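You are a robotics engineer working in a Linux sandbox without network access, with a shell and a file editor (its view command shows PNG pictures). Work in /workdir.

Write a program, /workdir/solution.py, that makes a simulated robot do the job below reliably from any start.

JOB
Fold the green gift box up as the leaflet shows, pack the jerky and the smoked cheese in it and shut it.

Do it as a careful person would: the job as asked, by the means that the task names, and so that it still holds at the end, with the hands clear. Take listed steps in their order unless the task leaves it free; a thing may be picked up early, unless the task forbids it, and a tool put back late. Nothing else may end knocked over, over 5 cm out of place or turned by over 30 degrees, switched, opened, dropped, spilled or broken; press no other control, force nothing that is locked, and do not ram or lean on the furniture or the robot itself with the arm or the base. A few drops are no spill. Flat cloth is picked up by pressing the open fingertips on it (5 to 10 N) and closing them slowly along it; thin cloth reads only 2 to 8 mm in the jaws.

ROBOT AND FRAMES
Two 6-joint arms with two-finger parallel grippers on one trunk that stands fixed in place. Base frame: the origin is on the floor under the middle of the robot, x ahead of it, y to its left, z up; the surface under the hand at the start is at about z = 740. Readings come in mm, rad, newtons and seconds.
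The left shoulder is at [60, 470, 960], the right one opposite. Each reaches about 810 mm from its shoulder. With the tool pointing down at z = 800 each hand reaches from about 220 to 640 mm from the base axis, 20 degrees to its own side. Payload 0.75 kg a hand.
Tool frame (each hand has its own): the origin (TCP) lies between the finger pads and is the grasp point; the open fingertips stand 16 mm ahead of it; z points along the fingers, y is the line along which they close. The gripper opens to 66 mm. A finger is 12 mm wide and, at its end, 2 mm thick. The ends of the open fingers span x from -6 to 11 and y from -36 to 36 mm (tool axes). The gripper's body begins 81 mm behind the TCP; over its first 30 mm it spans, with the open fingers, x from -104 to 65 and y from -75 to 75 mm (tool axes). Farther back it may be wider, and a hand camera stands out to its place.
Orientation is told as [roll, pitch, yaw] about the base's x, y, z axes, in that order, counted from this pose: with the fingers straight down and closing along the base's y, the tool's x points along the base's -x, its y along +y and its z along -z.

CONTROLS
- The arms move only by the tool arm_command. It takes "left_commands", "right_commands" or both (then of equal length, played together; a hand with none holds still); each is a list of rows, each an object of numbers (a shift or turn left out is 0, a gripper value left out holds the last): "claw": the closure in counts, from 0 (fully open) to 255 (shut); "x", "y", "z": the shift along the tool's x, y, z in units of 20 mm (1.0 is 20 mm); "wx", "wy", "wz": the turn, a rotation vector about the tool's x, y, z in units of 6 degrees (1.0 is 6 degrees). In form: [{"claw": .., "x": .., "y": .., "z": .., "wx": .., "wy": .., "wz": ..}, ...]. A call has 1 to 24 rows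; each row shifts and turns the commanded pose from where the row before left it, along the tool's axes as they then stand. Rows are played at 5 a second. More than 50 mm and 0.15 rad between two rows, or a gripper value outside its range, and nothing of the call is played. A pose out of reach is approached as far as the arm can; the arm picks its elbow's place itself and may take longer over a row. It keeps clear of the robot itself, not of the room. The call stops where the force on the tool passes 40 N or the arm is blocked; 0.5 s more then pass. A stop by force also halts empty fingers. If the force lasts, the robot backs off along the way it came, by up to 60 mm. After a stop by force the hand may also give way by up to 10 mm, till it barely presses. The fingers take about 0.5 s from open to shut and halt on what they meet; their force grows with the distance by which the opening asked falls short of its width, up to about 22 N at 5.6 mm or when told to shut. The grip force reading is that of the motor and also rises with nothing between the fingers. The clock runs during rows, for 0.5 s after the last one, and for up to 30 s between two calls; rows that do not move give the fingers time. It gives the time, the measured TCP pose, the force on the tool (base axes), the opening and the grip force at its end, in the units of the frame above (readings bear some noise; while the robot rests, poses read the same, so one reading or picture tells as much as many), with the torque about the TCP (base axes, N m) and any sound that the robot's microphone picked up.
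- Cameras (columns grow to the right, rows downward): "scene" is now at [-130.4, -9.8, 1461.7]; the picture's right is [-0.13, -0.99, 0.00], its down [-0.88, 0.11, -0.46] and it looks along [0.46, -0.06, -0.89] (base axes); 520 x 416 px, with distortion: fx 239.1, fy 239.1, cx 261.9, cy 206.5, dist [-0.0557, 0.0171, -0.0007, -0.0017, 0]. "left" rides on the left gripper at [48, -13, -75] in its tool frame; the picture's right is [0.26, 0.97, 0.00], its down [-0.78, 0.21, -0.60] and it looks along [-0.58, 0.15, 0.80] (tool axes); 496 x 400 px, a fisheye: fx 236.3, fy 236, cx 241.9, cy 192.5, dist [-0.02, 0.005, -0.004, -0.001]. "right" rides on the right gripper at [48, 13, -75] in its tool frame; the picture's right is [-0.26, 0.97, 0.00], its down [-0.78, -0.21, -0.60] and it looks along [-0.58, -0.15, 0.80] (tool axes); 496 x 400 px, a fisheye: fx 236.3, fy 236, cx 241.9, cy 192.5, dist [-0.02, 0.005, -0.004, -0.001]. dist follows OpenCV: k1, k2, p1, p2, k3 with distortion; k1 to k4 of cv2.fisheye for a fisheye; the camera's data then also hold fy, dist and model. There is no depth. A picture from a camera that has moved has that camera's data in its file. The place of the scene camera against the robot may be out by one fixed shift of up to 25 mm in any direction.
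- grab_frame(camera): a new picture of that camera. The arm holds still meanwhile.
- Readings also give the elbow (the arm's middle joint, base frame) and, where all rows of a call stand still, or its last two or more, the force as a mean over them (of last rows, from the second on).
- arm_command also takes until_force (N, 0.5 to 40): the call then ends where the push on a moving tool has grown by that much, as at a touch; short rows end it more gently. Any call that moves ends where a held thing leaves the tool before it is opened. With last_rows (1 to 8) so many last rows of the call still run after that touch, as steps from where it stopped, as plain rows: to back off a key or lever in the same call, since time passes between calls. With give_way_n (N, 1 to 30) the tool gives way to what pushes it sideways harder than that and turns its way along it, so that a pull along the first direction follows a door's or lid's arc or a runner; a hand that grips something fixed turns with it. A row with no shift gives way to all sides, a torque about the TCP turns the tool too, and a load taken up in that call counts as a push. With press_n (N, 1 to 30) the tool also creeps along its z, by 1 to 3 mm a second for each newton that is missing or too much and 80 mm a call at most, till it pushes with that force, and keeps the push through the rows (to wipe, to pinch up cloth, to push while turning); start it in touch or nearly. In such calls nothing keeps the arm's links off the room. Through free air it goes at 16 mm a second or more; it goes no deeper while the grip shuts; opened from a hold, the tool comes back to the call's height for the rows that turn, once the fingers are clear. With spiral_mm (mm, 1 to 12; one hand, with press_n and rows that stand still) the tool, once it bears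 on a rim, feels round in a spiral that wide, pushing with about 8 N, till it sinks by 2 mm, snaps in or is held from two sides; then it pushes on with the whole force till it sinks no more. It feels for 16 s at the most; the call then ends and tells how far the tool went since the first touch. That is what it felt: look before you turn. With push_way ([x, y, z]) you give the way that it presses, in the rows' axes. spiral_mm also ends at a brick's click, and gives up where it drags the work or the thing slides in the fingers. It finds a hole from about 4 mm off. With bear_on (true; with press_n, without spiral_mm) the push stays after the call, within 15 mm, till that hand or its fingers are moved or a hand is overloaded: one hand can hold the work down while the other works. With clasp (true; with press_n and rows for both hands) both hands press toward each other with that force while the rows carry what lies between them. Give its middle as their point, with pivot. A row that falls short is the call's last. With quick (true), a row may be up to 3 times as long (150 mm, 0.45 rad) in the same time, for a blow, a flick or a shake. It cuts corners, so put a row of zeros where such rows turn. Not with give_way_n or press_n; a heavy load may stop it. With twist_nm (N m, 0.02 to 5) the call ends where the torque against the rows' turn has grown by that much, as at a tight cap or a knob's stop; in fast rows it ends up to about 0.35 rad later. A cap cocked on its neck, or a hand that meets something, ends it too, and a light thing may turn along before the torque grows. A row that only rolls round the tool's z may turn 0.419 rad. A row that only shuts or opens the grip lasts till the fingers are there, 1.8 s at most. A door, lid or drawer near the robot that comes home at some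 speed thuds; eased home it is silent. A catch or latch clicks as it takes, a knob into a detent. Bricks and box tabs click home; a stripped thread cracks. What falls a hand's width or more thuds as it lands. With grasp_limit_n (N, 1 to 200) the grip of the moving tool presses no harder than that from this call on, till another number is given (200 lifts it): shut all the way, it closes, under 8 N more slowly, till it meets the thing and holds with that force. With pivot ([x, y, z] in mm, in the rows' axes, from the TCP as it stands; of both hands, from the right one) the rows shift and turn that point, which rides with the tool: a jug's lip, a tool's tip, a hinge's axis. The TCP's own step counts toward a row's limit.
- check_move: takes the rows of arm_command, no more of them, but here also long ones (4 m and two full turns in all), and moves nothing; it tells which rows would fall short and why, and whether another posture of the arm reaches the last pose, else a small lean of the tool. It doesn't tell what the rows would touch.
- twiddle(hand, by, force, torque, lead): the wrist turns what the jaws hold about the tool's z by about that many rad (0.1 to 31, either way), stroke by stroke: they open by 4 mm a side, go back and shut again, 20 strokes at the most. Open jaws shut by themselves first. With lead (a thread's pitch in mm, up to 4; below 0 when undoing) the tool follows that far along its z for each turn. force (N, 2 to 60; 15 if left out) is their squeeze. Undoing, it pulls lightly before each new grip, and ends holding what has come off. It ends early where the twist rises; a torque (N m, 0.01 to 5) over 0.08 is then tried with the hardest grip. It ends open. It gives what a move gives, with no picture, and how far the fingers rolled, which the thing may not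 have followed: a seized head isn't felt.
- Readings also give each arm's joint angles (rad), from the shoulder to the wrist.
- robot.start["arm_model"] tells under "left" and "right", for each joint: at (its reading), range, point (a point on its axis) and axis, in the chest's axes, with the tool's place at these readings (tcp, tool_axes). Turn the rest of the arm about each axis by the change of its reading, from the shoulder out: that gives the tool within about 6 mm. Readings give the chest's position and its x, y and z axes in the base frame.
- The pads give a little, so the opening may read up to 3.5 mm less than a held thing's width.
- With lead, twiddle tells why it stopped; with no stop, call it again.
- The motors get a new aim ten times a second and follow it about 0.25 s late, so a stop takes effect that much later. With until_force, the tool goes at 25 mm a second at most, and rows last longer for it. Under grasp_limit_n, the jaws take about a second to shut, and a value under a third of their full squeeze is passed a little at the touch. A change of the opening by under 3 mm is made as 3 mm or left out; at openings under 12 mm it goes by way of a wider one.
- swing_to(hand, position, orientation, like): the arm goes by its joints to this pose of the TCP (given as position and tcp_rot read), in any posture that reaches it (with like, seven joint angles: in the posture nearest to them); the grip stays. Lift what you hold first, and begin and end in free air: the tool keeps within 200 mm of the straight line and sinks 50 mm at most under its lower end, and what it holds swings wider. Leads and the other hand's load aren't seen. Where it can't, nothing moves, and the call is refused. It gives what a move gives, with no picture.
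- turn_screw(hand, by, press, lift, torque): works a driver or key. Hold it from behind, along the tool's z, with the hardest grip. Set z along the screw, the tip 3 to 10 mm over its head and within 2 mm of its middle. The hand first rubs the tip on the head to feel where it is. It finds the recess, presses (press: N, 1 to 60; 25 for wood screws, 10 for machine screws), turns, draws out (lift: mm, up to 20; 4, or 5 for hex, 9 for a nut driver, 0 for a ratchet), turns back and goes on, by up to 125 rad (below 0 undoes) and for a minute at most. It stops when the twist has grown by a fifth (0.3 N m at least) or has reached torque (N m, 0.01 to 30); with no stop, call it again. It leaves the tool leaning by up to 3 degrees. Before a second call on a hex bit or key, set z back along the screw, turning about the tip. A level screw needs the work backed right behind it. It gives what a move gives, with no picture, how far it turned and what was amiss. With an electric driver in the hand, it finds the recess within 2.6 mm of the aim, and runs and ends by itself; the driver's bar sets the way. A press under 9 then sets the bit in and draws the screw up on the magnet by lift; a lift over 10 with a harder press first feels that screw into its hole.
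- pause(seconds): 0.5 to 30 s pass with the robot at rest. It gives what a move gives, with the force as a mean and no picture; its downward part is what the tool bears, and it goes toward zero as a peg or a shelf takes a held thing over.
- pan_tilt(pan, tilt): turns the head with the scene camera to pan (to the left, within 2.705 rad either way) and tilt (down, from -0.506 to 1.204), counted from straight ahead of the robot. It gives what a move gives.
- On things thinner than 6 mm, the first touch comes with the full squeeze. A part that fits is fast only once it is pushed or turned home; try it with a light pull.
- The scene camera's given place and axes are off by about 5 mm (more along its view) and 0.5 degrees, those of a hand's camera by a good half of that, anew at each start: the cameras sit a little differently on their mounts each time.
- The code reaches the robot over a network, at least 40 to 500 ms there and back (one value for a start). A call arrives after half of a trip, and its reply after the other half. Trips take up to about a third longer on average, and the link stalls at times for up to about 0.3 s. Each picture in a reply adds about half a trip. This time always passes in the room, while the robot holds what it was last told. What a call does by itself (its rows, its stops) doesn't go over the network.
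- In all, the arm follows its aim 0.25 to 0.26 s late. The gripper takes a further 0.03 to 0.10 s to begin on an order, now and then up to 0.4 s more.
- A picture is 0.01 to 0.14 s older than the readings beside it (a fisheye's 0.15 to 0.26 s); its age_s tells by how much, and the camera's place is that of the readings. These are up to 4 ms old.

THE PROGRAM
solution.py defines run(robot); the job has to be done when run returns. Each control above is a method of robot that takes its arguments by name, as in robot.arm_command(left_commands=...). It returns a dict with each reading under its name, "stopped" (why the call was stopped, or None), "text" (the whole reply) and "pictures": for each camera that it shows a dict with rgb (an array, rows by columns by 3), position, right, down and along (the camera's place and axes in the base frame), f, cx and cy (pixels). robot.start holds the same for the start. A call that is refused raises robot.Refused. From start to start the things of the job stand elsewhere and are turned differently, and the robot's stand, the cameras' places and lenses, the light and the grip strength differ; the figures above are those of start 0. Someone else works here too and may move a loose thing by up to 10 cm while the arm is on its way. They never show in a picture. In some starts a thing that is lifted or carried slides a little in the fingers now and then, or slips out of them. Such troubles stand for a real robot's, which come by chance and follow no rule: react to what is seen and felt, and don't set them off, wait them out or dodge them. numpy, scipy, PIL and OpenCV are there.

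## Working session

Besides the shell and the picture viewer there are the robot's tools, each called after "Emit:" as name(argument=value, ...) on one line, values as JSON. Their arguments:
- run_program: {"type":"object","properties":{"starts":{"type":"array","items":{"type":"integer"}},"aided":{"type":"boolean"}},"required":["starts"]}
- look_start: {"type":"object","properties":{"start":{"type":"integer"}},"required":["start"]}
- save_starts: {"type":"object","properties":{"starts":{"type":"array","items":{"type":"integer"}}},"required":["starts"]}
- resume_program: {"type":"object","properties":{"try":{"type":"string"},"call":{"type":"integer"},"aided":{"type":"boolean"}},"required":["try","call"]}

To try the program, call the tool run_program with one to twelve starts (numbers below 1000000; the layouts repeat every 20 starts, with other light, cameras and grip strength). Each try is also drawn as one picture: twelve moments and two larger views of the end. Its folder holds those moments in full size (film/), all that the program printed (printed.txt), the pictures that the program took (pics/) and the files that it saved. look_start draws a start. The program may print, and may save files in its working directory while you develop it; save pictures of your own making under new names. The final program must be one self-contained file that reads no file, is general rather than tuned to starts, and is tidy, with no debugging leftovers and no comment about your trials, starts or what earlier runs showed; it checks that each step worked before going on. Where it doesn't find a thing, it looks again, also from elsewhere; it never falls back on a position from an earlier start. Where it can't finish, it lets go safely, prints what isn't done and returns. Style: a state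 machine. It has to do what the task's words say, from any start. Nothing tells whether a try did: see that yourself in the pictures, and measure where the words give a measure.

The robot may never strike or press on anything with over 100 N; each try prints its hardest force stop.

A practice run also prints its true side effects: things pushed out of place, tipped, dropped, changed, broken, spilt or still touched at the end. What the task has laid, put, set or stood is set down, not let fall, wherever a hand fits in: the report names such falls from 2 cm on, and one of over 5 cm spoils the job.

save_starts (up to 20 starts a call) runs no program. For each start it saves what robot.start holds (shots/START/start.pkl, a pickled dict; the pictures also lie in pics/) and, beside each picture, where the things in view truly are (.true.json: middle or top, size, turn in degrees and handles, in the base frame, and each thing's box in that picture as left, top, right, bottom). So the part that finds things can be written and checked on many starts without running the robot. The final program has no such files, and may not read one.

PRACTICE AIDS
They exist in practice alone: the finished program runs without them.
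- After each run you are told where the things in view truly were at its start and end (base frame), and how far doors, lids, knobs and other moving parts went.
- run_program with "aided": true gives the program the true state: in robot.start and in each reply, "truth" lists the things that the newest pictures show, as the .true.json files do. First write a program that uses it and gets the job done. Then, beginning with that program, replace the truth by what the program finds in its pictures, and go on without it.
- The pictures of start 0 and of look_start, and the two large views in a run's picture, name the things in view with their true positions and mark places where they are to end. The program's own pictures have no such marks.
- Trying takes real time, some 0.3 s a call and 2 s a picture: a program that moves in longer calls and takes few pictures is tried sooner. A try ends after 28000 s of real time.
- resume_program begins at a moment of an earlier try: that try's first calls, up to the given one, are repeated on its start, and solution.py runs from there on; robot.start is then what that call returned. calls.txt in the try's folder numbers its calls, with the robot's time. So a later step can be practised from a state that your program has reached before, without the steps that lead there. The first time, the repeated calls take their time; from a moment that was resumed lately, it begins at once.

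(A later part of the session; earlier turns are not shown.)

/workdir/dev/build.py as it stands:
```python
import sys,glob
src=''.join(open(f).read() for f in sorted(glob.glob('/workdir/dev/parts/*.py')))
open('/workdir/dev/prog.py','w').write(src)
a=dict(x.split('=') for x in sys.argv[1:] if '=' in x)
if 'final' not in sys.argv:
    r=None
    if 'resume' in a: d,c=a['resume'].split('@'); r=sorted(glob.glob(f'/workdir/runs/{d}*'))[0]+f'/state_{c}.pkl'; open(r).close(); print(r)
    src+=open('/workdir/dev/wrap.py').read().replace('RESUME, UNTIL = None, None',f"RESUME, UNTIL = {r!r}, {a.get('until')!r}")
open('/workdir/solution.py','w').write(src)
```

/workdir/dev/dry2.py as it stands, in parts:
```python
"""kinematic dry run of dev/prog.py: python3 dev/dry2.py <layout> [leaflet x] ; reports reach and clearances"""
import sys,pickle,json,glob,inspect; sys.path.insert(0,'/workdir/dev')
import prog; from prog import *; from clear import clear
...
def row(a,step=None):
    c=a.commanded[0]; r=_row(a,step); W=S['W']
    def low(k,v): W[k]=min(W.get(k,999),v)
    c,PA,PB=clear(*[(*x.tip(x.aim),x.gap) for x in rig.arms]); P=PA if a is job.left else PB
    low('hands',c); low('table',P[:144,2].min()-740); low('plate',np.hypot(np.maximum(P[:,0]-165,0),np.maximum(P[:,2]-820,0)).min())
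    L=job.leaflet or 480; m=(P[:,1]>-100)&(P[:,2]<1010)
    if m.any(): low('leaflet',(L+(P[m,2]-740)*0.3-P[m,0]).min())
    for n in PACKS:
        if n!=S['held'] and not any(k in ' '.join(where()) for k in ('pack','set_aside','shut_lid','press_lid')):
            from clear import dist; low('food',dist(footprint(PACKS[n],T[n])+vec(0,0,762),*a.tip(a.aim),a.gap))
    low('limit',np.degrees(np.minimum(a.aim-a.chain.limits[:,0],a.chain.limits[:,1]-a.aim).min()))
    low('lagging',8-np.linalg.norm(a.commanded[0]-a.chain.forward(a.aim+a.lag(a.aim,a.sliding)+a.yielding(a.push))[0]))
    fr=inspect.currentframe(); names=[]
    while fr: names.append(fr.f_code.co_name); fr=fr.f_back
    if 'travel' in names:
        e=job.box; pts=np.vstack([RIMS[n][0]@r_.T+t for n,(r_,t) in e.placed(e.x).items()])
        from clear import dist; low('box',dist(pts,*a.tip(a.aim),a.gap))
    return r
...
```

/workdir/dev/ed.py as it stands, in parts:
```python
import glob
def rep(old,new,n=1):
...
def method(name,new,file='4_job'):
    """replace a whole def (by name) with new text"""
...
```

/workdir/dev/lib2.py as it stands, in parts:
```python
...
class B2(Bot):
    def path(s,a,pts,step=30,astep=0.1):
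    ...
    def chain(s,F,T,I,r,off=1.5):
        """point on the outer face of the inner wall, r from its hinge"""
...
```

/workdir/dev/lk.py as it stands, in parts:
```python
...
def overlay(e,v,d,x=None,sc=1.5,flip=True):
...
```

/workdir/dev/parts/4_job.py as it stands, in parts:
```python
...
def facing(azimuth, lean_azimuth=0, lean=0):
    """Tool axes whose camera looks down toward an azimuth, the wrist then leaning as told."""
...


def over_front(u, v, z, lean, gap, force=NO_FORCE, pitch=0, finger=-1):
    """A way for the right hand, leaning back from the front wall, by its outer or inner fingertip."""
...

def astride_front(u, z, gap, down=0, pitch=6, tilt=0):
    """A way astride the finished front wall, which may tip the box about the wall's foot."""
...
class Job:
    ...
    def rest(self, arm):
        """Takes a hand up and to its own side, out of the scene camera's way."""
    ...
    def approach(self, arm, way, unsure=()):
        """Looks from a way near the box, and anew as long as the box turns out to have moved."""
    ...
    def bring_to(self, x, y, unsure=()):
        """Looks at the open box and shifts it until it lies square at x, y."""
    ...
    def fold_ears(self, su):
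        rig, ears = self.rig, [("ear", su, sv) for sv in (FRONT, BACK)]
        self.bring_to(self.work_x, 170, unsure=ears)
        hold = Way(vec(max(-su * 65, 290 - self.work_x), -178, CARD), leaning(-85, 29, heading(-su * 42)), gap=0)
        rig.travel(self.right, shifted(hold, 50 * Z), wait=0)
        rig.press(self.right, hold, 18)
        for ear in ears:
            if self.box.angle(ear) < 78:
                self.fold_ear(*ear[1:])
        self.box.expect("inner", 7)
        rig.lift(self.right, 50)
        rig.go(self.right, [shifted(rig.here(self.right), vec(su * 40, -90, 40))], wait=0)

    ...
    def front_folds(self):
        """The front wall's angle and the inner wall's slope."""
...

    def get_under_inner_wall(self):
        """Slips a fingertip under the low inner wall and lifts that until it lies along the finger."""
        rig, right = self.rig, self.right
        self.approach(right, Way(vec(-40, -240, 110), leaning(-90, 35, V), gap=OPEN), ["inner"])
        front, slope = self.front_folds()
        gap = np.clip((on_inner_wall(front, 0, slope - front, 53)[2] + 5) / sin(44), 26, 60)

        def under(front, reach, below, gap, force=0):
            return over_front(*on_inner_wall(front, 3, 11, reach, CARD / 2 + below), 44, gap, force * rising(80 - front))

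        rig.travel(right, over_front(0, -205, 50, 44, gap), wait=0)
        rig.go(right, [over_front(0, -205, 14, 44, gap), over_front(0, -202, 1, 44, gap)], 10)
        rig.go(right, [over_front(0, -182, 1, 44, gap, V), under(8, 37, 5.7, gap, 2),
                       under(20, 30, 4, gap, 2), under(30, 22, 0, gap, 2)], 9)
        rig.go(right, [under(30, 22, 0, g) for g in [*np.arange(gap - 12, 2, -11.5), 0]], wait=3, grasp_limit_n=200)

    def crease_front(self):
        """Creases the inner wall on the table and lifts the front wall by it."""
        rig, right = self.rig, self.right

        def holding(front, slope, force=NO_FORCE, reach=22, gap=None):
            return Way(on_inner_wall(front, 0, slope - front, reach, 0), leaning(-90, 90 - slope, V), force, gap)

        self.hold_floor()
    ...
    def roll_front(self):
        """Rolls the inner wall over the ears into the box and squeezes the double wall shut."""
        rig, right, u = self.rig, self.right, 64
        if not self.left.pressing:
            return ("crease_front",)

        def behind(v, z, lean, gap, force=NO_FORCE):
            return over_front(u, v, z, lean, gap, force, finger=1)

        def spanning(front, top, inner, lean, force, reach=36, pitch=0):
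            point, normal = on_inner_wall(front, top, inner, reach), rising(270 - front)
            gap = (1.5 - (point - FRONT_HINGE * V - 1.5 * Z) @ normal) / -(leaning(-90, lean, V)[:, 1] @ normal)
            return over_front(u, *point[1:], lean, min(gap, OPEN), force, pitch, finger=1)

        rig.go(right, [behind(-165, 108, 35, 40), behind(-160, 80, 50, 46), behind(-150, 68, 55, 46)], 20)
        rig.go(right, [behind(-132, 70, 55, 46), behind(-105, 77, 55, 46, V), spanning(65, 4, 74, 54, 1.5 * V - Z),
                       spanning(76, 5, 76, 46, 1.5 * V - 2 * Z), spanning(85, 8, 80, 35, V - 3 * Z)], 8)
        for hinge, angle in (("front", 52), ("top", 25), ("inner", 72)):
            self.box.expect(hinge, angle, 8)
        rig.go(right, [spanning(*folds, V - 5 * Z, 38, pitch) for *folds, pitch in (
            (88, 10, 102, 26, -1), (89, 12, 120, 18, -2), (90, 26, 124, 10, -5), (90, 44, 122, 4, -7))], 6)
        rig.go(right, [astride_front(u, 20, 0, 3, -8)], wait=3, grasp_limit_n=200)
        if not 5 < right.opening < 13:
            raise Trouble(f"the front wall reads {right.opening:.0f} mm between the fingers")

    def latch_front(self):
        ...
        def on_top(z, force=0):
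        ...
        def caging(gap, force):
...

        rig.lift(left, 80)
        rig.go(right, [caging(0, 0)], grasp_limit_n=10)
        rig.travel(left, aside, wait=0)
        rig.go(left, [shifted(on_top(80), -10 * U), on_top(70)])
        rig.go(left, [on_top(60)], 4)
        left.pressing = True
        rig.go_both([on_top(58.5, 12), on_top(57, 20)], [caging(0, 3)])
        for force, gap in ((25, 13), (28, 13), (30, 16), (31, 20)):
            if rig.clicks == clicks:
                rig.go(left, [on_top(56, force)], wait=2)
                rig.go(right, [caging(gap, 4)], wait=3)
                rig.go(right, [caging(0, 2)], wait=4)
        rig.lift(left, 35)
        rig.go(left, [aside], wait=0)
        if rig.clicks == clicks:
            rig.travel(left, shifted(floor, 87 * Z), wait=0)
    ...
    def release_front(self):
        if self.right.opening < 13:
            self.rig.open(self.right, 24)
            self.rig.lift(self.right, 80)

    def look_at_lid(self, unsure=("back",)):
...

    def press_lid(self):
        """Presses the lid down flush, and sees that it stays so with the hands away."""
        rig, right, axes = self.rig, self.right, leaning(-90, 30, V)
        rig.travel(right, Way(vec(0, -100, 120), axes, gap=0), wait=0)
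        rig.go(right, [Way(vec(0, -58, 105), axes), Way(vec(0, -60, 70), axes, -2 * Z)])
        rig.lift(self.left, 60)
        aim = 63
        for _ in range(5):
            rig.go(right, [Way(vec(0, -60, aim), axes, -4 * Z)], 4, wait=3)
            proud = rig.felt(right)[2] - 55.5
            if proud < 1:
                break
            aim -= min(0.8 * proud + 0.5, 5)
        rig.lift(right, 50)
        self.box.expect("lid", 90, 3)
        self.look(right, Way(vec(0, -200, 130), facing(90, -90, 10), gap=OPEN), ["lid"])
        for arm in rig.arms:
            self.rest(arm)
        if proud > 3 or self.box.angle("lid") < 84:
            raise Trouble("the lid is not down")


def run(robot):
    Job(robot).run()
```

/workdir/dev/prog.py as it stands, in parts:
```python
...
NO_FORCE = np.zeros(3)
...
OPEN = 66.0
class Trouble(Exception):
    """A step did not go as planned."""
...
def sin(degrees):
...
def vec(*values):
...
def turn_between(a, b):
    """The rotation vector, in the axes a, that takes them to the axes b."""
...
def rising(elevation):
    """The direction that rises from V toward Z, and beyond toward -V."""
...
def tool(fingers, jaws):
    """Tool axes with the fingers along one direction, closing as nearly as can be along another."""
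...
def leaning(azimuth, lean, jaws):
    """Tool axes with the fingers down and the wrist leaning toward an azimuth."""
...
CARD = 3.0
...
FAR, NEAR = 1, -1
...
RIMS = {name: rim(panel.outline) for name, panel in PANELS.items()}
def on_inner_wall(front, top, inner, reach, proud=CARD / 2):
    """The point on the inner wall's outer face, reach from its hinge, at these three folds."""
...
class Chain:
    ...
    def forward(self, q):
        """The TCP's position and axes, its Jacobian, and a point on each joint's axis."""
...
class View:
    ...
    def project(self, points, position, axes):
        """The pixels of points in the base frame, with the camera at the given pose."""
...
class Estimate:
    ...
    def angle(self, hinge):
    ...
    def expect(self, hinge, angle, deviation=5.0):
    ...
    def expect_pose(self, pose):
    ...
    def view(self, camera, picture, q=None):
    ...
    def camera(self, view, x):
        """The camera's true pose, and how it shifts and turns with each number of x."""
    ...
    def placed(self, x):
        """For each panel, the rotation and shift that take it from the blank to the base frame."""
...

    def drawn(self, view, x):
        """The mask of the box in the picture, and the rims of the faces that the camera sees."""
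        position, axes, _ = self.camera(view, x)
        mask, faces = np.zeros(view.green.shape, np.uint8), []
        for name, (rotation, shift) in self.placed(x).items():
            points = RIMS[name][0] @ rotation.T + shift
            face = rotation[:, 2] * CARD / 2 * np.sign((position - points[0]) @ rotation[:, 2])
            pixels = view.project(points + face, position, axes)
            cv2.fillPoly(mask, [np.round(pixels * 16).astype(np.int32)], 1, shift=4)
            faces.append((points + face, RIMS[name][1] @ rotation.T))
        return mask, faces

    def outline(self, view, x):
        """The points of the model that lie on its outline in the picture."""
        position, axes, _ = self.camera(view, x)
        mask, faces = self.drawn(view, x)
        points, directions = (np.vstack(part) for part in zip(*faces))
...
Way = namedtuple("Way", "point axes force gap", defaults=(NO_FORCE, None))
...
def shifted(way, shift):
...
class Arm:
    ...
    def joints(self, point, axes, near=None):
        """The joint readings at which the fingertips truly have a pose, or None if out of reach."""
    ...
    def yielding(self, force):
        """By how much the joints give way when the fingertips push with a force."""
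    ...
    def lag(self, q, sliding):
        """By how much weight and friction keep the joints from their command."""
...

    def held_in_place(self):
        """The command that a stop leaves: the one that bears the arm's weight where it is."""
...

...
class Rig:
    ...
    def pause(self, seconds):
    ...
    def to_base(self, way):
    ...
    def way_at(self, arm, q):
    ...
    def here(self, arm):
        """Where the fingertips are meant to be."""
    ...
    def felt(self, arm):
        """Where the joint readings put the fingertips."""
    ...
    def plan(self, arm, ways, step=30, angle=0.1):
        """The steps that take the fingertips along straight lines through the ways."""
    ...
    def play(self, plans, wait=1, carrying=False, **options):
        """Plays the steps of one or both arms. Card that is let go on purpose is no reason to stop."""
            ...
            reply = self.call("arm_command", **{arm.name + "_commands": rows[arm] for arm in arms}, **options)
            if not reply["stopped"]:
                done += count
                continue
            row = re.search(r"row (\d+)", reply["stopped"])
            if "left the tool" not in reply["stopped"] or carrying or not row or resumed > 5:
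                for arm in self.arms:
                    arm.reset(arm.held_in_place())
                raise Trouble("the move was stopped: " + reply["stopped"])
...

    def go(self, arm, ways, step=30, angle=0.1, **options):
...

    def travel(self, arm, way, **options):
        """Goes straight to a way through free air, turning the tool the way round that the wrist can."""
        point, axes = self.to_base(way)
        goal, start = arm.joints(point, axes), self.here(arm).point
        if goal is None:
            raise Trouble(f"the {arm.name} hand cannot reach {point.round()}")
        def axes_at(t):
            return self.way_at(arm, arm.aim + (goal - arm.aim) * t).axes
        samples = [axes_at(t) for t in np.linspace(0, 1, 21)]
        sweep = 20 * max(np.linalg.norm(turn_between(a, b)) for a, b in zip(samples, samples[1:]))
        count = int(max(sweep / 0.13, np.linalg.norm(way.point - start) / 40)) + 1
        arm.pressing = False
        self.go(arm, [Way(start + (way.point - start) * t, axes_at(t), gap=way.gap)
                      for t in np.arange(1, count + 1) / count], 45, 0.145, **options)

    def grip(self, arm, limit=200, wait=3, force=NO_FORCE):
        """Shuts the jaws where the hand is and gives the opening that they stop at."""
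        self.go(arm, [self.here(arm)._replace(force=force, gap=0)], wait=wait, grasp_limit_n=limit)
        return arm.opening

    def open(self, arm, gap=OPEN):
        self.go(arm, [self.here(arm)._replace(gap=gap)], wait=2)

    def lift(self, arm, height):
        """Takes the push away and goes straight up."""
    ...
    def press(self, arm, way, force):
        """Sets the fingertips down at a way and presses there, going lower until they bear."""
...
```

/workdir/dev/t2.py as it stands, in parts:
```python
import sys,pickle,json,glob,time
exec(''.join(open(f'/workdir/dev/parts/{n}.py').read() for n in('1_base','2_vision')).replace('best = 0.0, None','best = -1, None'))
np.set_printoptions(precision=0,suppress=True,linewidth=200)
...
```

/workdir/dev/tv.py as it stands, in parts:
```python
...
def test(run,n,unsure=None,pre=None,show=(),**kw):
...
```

View /workdir/v.png

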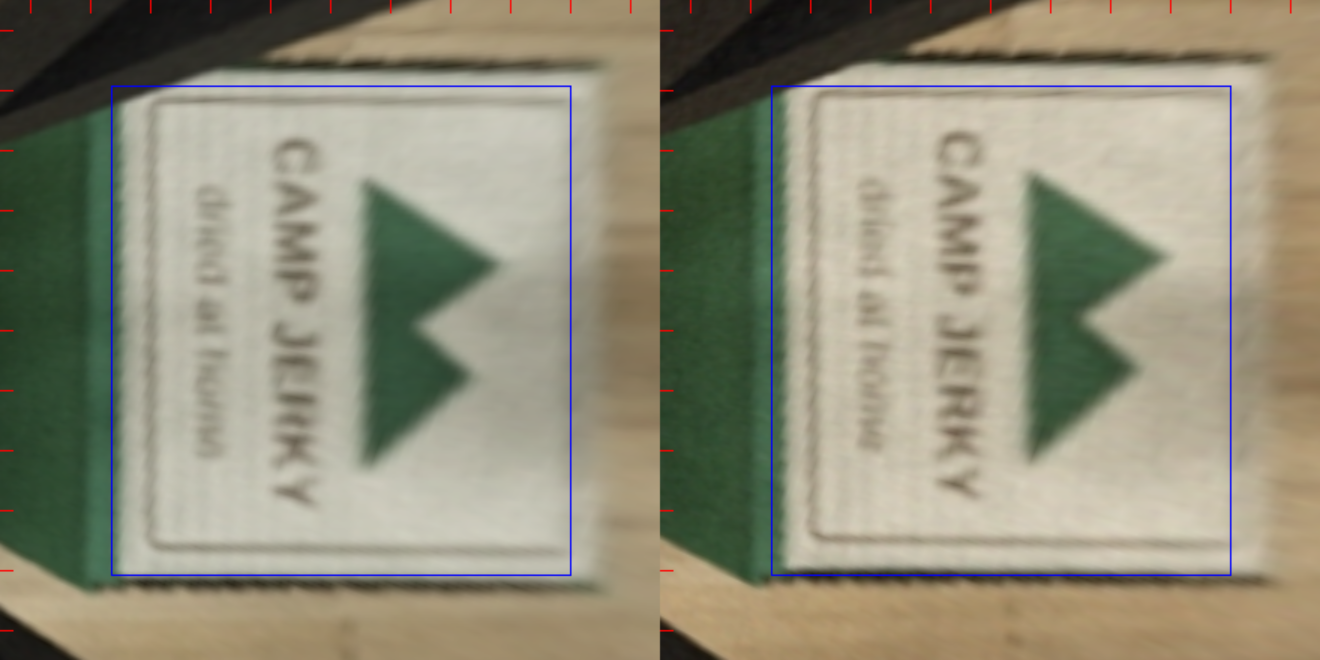

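```bash
cd /workdir; cat > /tmp/e5.py <<'E'
import sys; sys.path.insert(0,'/workdir/dev')
from ed import *
method('drawn','''
    def drawn(self, view, x):
        """The mask of the box's green in the picture, and the rims of the faces that the camera sees."""
        position, axes, _ = self.camera(view, x)
        mask, faces, printed = np.zeros(view.green.shape, np.uint8), [], []
        for name, (rotation, shift) in self.placed(x).items():
            points = RIMS[name][0] @ rotation.T + shift
            side = np.sign((position - points[0]) @ rotation[:, 2])
            points = points + side * CARD / 2 * rotation[:, 2]
            polygon = np.round(view.project(points, position, axes) * 16).astype(np.int32)
            cv2.fillPoly(mask, [polygon], 1, shift=4)
            faces.append((points, RIMS[name][1] @ rotation.T))
            if name == "lid" and side < 0:
                printed.append(polygon)
        return cv2.fillPoly(mask, printed, 0, shift=4) if printed else mask, faces
''','2_vision')
method('held_in_place','''
    def holding_command(self, sliding=0, push=NO_FORCE):
        """The command that bears the arm's weight where it is, as a stop leaves it."""
        return self.chain.forward(self.q + 0.9 * self.lag(self.q, sliding) + self.yielding(push))[:2]
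''','3_motion')
rep("arm.held_in_place()","arm.holding_command()",2)
rep('''            if not reply["stopped"]:
                done += count
''','''            if not reply["stopped"]:
                for arm in arms:
                    if f"{arm.name} hand out of reach" in reply["text"]:
                        arm.commanded = arm.holding_command(arm.sliding, arm.push)
                done += count
''')
method('travel','''
    def travel(self, arm, way, **options):
        """Goes straight to a way through free air, turning the tool the way round that the wrist can.

        Where the straight line leaves the arm's reach, the joints go straight instead.
        """
        point, axes = self.to_base(way)
        goal, start = arm.joints(point, axes), self.here(arm).point
        if goal is None:
            raise Trouble(f"the {arm.name} hand cannot reach {point.round()}")

        def by_joints(t):
            return self.way_at(arm, arm.aim + (goal - arm.aim) * t)._replace(gap=way.gap)

        samples = [by_joints(t).axes for t in np.linspace(0, 1, 21)]
        sweep = 20 * max(np.linalg.norm(turn_between(a, b)) for a, b in zip(samples, samples[1:]))
        count = int(max(sweep / 0.13, np.linalg.norm(way.point - start) / 40)) + 1
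        shares, arm.pressing = np.arange(1, count + 1) / count, False
        try:
            steps = self.plan(arm, [by_joints(t)._replace(point=start + (way.point - start) * t) for t in shares], 45, 0.145)
        except Trouble:
            steps = self.plan(arm, [by_joints(t) for t in shares], 45, 0.145)
        self.play({arm: steps}, **options)
''','3_motion')
method('get_under_inner_wall','''
    def get_under_inner_wall(self):
        """Slips a fingertip under the low inner wall and lifts that until it lies along the finger.

        The card's edge sticks on the pad, so the finger goes deeper only as the wall rises.
        """
        rig, right = self.rig, self.right
        self.approach(right, Way(vec(-40, -240, 110), leaning(-90, 35, V), gap=OPEN), ["inner"])
        front, slope = self.front_folds()
        gap = np.clip((on_inner_wall(front, 0, slope - front, 53)[2] + 5) / sin(50), 32, 60)

        def skimming(v, z):
            return over_front(0, v, z, 50, gap)

        def under(front, reach, below, lean, gap, force=0):
            return over_front(*on_inner_wall(front, 3, 11, reach, CARD / 2 + below), lean, gap, force * rising(80 - front))

        rig.travel(right, skimming(-208, 50), wait=0)
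        rig.go(right, [skimming(-208, 14), skimming(-206, 2)], 10)
        rig.go(right, [skimming(-196, 3.5), skimming(-184, 4.5), under(8, 38, 4.5, 49, gap, 2),
                       under(20, 30, 3.5, 46, gap, 2), under(30, 22, 0, 44, gap, 2)], 8)
        rig.go(right, [under(30, 22, 0, 44, g) for g in [*np.arange(gap - 11, 2, -11), 0]], wait=3, grasp_limit_n=200)
''')
rep('''        rig.go(right, [behind(-165, 108, 35, 40), behind(-160, 80, 50, 46), behind(-150, 68, 55, 46)], 20)
''','''        rig.travel(right, behind(-165, 108, 35, 40), wait=0, grasp_limit_n=10)
        rig.go(right, [behind(-160, 80, 50, 46), behind(-150, 68, 55, 46)], 20)
''')
rep("spanning(*folds, V - 5 * Z, 38, pitch)","spanning(*folds, V - 7 * Z, 38, pitch)")
rep('''        rig.go(right, [astride_front(u, 20, 0, 3, -8)], wait=3, grasp_limit_n=200)
        if not 5 < right.opening < 13:
            raise Trouble(f"the front wall reads {right.opening:.0f} mm between the fingers")
''','''        for limit in (12, 200, 200):
            rig.go(right, [astride_front(u, 20, 0, 4, -8)], wait=4, grasp_limit_n=limit)
            if 5 < right.opening < 13:
                return
            rig.go(right, [over_front(u, -85, 18, 0, min(right.opening + 8, 40), -8 * Z, -8)], wait=3)
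        raise Trouble("the front wall does not close between the fingers")
''')
rep('''        for force, gap in ((25, 13), (28, 13), (30, 16), (31, 20)):
            if rig.clicks == clicks:
                rig.go(left, [on_top(56, force)], wait=2)
                rig.go(right, [caging(gap, 4)], wait=3)
                rig.go(right, [caging(0, 2)], wait=4)
''','''        for force, gap in ((26, 13), (28, 13), (30, 16), (31, 20)):
            rig.go(left, [on_top(56, force)], wait=2)
            rig.go(right, [caging(gap, 4)], wait=3)
            if rig.clicks > clicks:
                rig.pause(3)
                break
            rig.go(right, [caging(0, 2)], wait=4)
''')
rep('''        if self.right.opening < 13:
            self.rig.open(self.right, 24)
            self.rig.lift(self.right, 80)
''','''        self.rig.open(self.right, 24)
        self.rig.lift(self.right, 80)
''')
rep("self.bring_to(self.work_x, 170, unsure=ears)\n        hold = Way(vec(max(-su * 65, 290 - self.work_x)","x = max(self.work_x, 349) if su == NEAR else self.work_x\n        self.bring_to(x, 170, unsure=ears)\n        hold = Way(vec(max(-su * 65, 290 - x)")
method('press_lid','''
    def press_lid(self):
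        """Presses the lid and the front wall's top down flush, and sees that they stay so."""
        rig, right, axes = self.rig, self.right, leaning(-90, 30, V)
        rig.travel(right, Way(vec(0, -100, 120), axes, gap=0), wait=0)
        rig.go(right, [Way(vec(0, -58, 105), axes), Way(vec(0, -60, 70), axes, -2 * Z)])
        rig.lift(self.left, 60)
        self.rest(self.left)
        aim = 64
        for _ in range(5):
            rig.go(right, [Way(vec(0, -60, aim), axes, -4 * Z)], 4, wait=3)
            proud = rig.felt(right)[2] - 56.5
            if proud < 1:
                break
            aim -= min(0.8 * proud + 0.5, 5)
        rig.lift(right, 50)
        self.box.expect("lid", 90, 3)
        self.look_at_shut_box()
        on_wall = Way(vec(0, -77, 56), tool(-Z, -U), gap=0)
        rig.travel(right, shifted(on_wall, 40 * Z), wait=0)
        rig.press(right, on_wall, 24)
        rig.pause(3)
        rig.lift(right, 50)
        self.look_at_shut_box()
        self.rest(right)

    def look_at_shut_box(self):
        self.approach(self.right, Way(vec(0, -200, 130), facing(90, -90, 10), gap=OPEN), ["lid"])
        if self.box.angle("lid") < 85:
            raise Trouble("the lid is not down")
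''')
E
python3 /tmp/e5.py; python3 dev/build.py; cat > /tmp/a.py <<'E'
import sys; sys.path.insert(0,'/workdir/dev')
from tv import *
ims=[]
for r,n in (('052_start20',523),('052_start21',517),('052_start20',524),('052_start20',577)):
    e,v,d=test(r,n,['lid'],pre=lambda e:e.expect_pose(e.pose),show=['back']); ims.append(cv2.resize(overlay(e,v,d),(620,500)))
cv2.imwrite('v.png',np.hstack(ims[:2]))
E
python3 /tmp/a.py; python3 dev/dry2.py 3 504; grep "=== crease_front\|=== roll" runs/052_start23/log.txt
```

```text
052_start20 523 look:933 True n159 s0.77 2.0s [ 4.4  2.  -0.1] -> [ 2.5  4.2 -0.4] lid=91~1/92 back=90~1/89
052_start21 517 look:933 True n152 s0.66 1.9s [6.  1.5 1. ] -> [19.3  5.2  0.7] lid=91~1/92 back=90~1/89
052_start20 524 look:934 False n0 s0.00 1.9s [ 4.4  2.  -0.1] -> [ 4.4  2.  -0.1] lid=90~8/92 back=90~1/89
052_start20 577 look:933 True n156 s0.68 2.7s [ 4.4  2.  -0.1] -> [22.   3.8 -0.6] lid=91~1/94 back=90~1/88
=== crease_front () call 325 t=597
=== crease_front () call 359 t=657
=== crease_front () call 381 t=693
=== crease_front () call 403 t=729Traceback (most recent call last):
  File "/workdir/dev/dry2.py", line 63, in <module>
    job.run(); print('calls',S['n'],'seconds',S['rows']/5,'pictures',S['pics'])
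    ~~~~~~~^^
  File "/workdir/dev/prog.py", line 901, in run
    detour = getattr(self, state[0])(*state[1:])
  File "/workdir/dev/prog.py", line 981, in find_blank
    self.rest(arm)
    ~~~~~~~~~^^^^^
  File "/workdir/dev/prog.py", line 938, in rest
    self.rig.travel(arm, way, wait=0)
    ~~~~~~~~~~~~~~~^^^^^^^^^^^^^^^^^^
  File "/workdir/dev/prog.py", line 786, in travel
    self.play({arm: steps}, **options)
    ~~~~~~~~~^^^^^^^^^^^^^^^^^^^^^^^^^
  File "/workdir/dev/prog.py", line 743, in play
    if f"{arm.name} hand out of reach" in reply["text"]:
                                          ~~~~~^^^^^^^^
KeyError: 'text'
```

```bash
cd /workdir; ls; ls dev dev/parts; wc -l dev/parts/*.py; cat dev/parts/1_base.py
```

```text
dev
fit004.pkl
m_left.png
m_scene_a.png
m_scene_b.png
mosaic.png
pics
runs
shots
solution.py
start0
v.png
dev:
__pycache__
an1.py
an2.py
an3.py
an4.py
an5.py
an6.py
an7.py
an8.py
an9.py
build.py
cal0.pkl
cal0.py
cam.py
clear.py
dry.py
dry2.py
ed.py
geo.py
lg.sh
lib0.py
lib1.py
lib2.py
lib3.py
lk.py
mont.py
parts
prog.py
resume.txt
s1.py
stage_front.py
stage_sides_ears.py
t1.py
t2.py
tv.py
wrap.py

dev/parts:
1_base.py
2_vision.py
3_motion.py
4_job.py
  223 dev/parts/1_base.py
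  352 dev/parts/2_vision.py
  252 dev/parts/3_motion.py
  908 dev/parts/4_job.py
 1735 total
"""Fold the green gift box as its leaflet shows, pack the jerky and the cheese, and shut it.

The job is a state machine (class Job). It works through two helpers: Estimate fits a
jointed model of the box to the green outline in the pictures, and learns on the flat
blank how far arms and cameras are off; Rig turns fingertip paths into commands for the
soft arms.

Lengths are in mm, forces in N, angles of the box in degrees. The box frame has its origin
on the table under the middle of the box's floor; V points to the lid, U along the lid's
hinge, away from the robot, and Z up.
"""
import re
from collections import Counter, namedtuple
from itertools import product

import cv2
import numpy as np
from scipy.ndimage import map_coordinates
from scipy.spatial import cKDTree
from scipy.spatial.transform import Rotation

U, V, Z = np.eye(3)
NO_FORCE = np.zeros(3)
TABLE = 740.0
PLATE_EDGE, PLATE_TOP = 165.0, 820.0      # the robot's own base plate
TIP = 16.0                                # fingertips ahead of the TCP
OPEN = 66.0


class Trouble(Exception):
    """A step did not go as planned."""


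# ---------------------------------------------------------------- geometry

def sin(degrees):
    return np.sin(np.radians(degrees))


def cos(degrees):
    return np.cos(np.radians(degrees))


def vec(*values):
    return np.array(values, float)


def unit(v):
    return np.asarray(v, float) / np.linalg.norm(v)


def ramp(x, zero, one):
    return np.clip((x - zero) / (one - zero), 0, 1)


def spin(rotation_vector):
    return Rotation.from_rotvec(rotation_vector).as_matrix()


def turn(axis, degrees):
    return spin(unit(axis) * np.radians(degrees))


def turn_between(a, b):
    """The rotation vector, in the axes a, that takes them to the axes b."""
    return Rotation.from_matrix(a.T @ b).as_rotvec()


def heading(azimuth):
    return cos(azimuth) * U + sin(azimuth) * V


def rising(elevation):
    """The direction that rises from V toward Z, and beyond toward -V."""
    return cos(elevation) * V + sin(elevation) * Z


def tool(fingers, jaws):
    """Tool axes with the fingers along one direction, closing as nearly as can be along another."""
    z = unit(fingers)
    y = unit(jaws - z * (jaws @ z))
    return np.stack([np.cross(y, z), y, z], 1)


def leaning(azimuth, lean, jaws):
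    """Tool axes with the fingers down and the wrist leaning toward an azimuth."""
    return tool(-sin(lean) * heading(azimuth) - cos(lean) * Z, jaws)


def from_behind(elevation):
    """Tool axes for a hand that comes from the lid's side, one finger above the other."""
    return tool(-rising(elevation), -rising(elevation + 90))


# ---------------------------------------------------------------- the box and the food

Panel = namedtuple("Panel", "parent hinge outward outline")
Pack = namedtuple("Pack", "length width height slot")

CARD = 3.0
SIDE_HINGE, SIDE_HEIGHT, EAR_HINGE = 86.5, 53.2, 78.3
FRONT_HINGE, INNER_HINGE, INNER_HEIGHT = -81.6, -141.3, 50.2
WING_HINGE, FLAP_HINGE = 81.6, 287.7
FAR, NEAR = 1, -1
FRONT, BACK = -1, 1
PACKS = {"smoked cheese": Pack(100, 44, 22, 31), "jerky": Pack(112, 50, 20, -30)}


def blank_panels():
    """The panels as they lie in the flat blank, each after the one that it hangs on."""
    def mirrored(half):
        return half + [(-u, v) for u, v in reversed(half)]

    panels = {
        "floor": (None, (0, 0), V, mirrored([(86.5, -81.6), (86.5, 81.7)])),
        "front": ("floor", (0, FRONT_HINGE), -V, mirrored([(88, -134.7), (88, -81.6)])),
        "top": ("front", (0, -134.7), -V, mirrored([(85, -141.3), (86, -134.7)])),
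        "inner": ("top", (0, INNER_HINGE), -V, mirrored(
            [(30, -191.5), (32, -194.3), (62, -194.3), (64, -191.5), (81.5, -191.5), (84, -141.3)])),
        "back": ("floor", (0, 81.7), V, mirrored([(86, 81.7), (86, 134.7)])),
        "lid": ("back", (0, 134.7), V, mirrored([(81.6, 134.7), (81.6, FLAP_HINGE)])),
        "flap": ("lid", (0, FLAP_HINGE), V, mirrored([(76.5, FLAP_HINGE), (65, 331)])),
    }
    side = [(86.5, -78.3), (139.7, -78.3), (139.7, 78.3), (86.5, 78.3)]
    ear = [(89.5, 78.3), (138, 78.3), (138, 119), (128, 137), (89.5, 137)]
    wing = [(81.6, 140.5), (90, 142), (103, 151), (115, 168), (126.5, 190), (126.5, 265), (81.6, 281)]
    for su in (FAR, NEAR):
        panels["side", su] = ("floor", (su * SIDE_HINGE, 0), su * U, [(su * u, v) for u, v in side])
        panels["wing", su] = ("lid", (su * WING_HINGE, 0), su * U, [(su * u, v) for u, v in wing])
        for sv in (FRONT, BACK):
            panels["ear", su, sv] = (("side", su), (0, sv * EAR_HINGE), sv * V,
                                     [(su * u, sv * v) for u, v in ear])
    return {name: Panel(parent, vec(*hinge, CARD / 2), outward, np.array(outline, float))
            for name, (parent, hinge, outward, outline) in panels.items()}


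def rim(outline, spacing=5.0):
    """Points round a flat outline, at mid-thickness, and the outline's direction at each."""
    points, directions = [], []
    for a, b in zip(outline, np.roll(outline, -1, 0)):
        count = int(np.ceil(np.linalg.norm(b - a) / spacing))
        for t in (np.arange(count) + 0.5) / count:
            points.append([*(a + (b - a) * t), CARD / 2])
            directions.append([*unit(b - a), 0])
    return np.array(points), np.array(directions)


PANELS = blank_panels()
HINGES = [name for name in PANELS if name != "floor"]
RIMS = {name: rim(panel.outline) for name, panel in PANELS.items()}


def on_inner_wall(front, top, inner, reach, proud=CARD / 2):
    """The point on the inner wall's outer face, reach from its hinge, at these three folds."""
    def along(angle):
        return rising(180 - angle)
    return (FRONT_HINGE * V + CARD / 2 * Z + 53.1 * along(front) + 6.6 * along(front + top)
            + reach * along(front + top + inner) + proud * along(front + top + inner - 90))


def on_lid(back, lid, v):
    """The point on the lid's middle line that lies at v in the flat blank."""
    return 81.7 * V + CARD / 2 * Z + 53 * rising(back) + (v - 134.7) * rising(back + lid)


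# ---------------------------------------------------------------- the arms

JOINTS = [0, 1, 3, 4, 5, 6]               # the third reading is a fixed joint
FINGERS_DOWN = np.diag([-1.0, 1.0, -1.0])


def read_pose(reply, hand):
    angles = Rotation.from_euler("xyz", reply[hand + "_tcp_rot"])
    return vec(*reply[hand + "_position"]), angles.as_matrix() @ FINGERS_DOWN


class Chain:
    """The kinematics of one arm, from its joint readings to its TCP."""

    def __init__(self, start, hand):
        model, chest = start["arm_model"][hand], vec(*start["chest position"])
        self.at = np.array(model["at"])[JOINTS]
        self.limits = np.array(model["range"])[JOINTS]
        self.points = np.array(model["point"])[JOINTS] + chest
        self.axes = np.array([unit(model["axis"][i]) for i in JOINTS])
        self.tcp = chest + model["tcp"]
        self.tool_axes = Rotation.from_matrix(np.array(model["tool_axes"]).T).as_matrix()

    def forward(self, q):
        """The TCP's position and axes, its Jacobian, and a point on each joint's axis."""
        rotation, shift, axes, points = np.eye(3), np.zeros(3), [], []
        for step, axis, point in zip(spin(self.axes * (q - self.at)[:, None]), self.axes, self.points):
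            axes.append(rotation @ axis)
            points.append(rotation @ point + shift)
            shift = shift + rotation @ (point - step @ point)
            rotation = rotation @ step
        position, axes, points = rotation @ self.tcp + shift, np.array(axes), np.array(points)
        jacobian = np.vstack([np.cross(axes, position - points).T, axes.T])
        return position, rotation @ self.tool_axes, jacobian, points

    def inverse(self, position, axes, q):
        """The joint angles near q for a pose of the TCP, and by how much they miss it."""
        weights = vec(1, 1, 1, 200, 200, 200)
        for _ in range(80):
            now, now_axes, jacobian, _ = self.forward(q)
            error = np.r_[position - now, now_axes @ turn_between(now_axes, axes)] * weights
            miss = np.linalg.norm(error)
            if miss < 0.01:
                break
            jacobian = jacobian * weights[:, None]
            step = np.linalg.solve(jacobian.T @ jacobian + np.eye(6) * (4 + 10 * miss), jacobian.T @ error)
            q = np.clip(q + step / max(1, np.abs(step).max() / 0.3), *self.limits.T)
        return q, miss

    def posture(self, position, axes):
        """Like inverse, in the posture with the least twist of the forearm."""
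        def bearing(point):
            return np.arctan2(*(point - self.points[0])[1::-1])
        waist = self.at[0] + (bearing(position) - bearing(self.tcp)) * self.axes[0, 2]
        found = [self.inverse(position, axes, vec(waist, 0.3, 1.2, 0, 1.6, roll)) for roll in (0, -2, 2)]
        return min(found, key=lambda f: 10 * f[1] + abs(f[0][3]))
```

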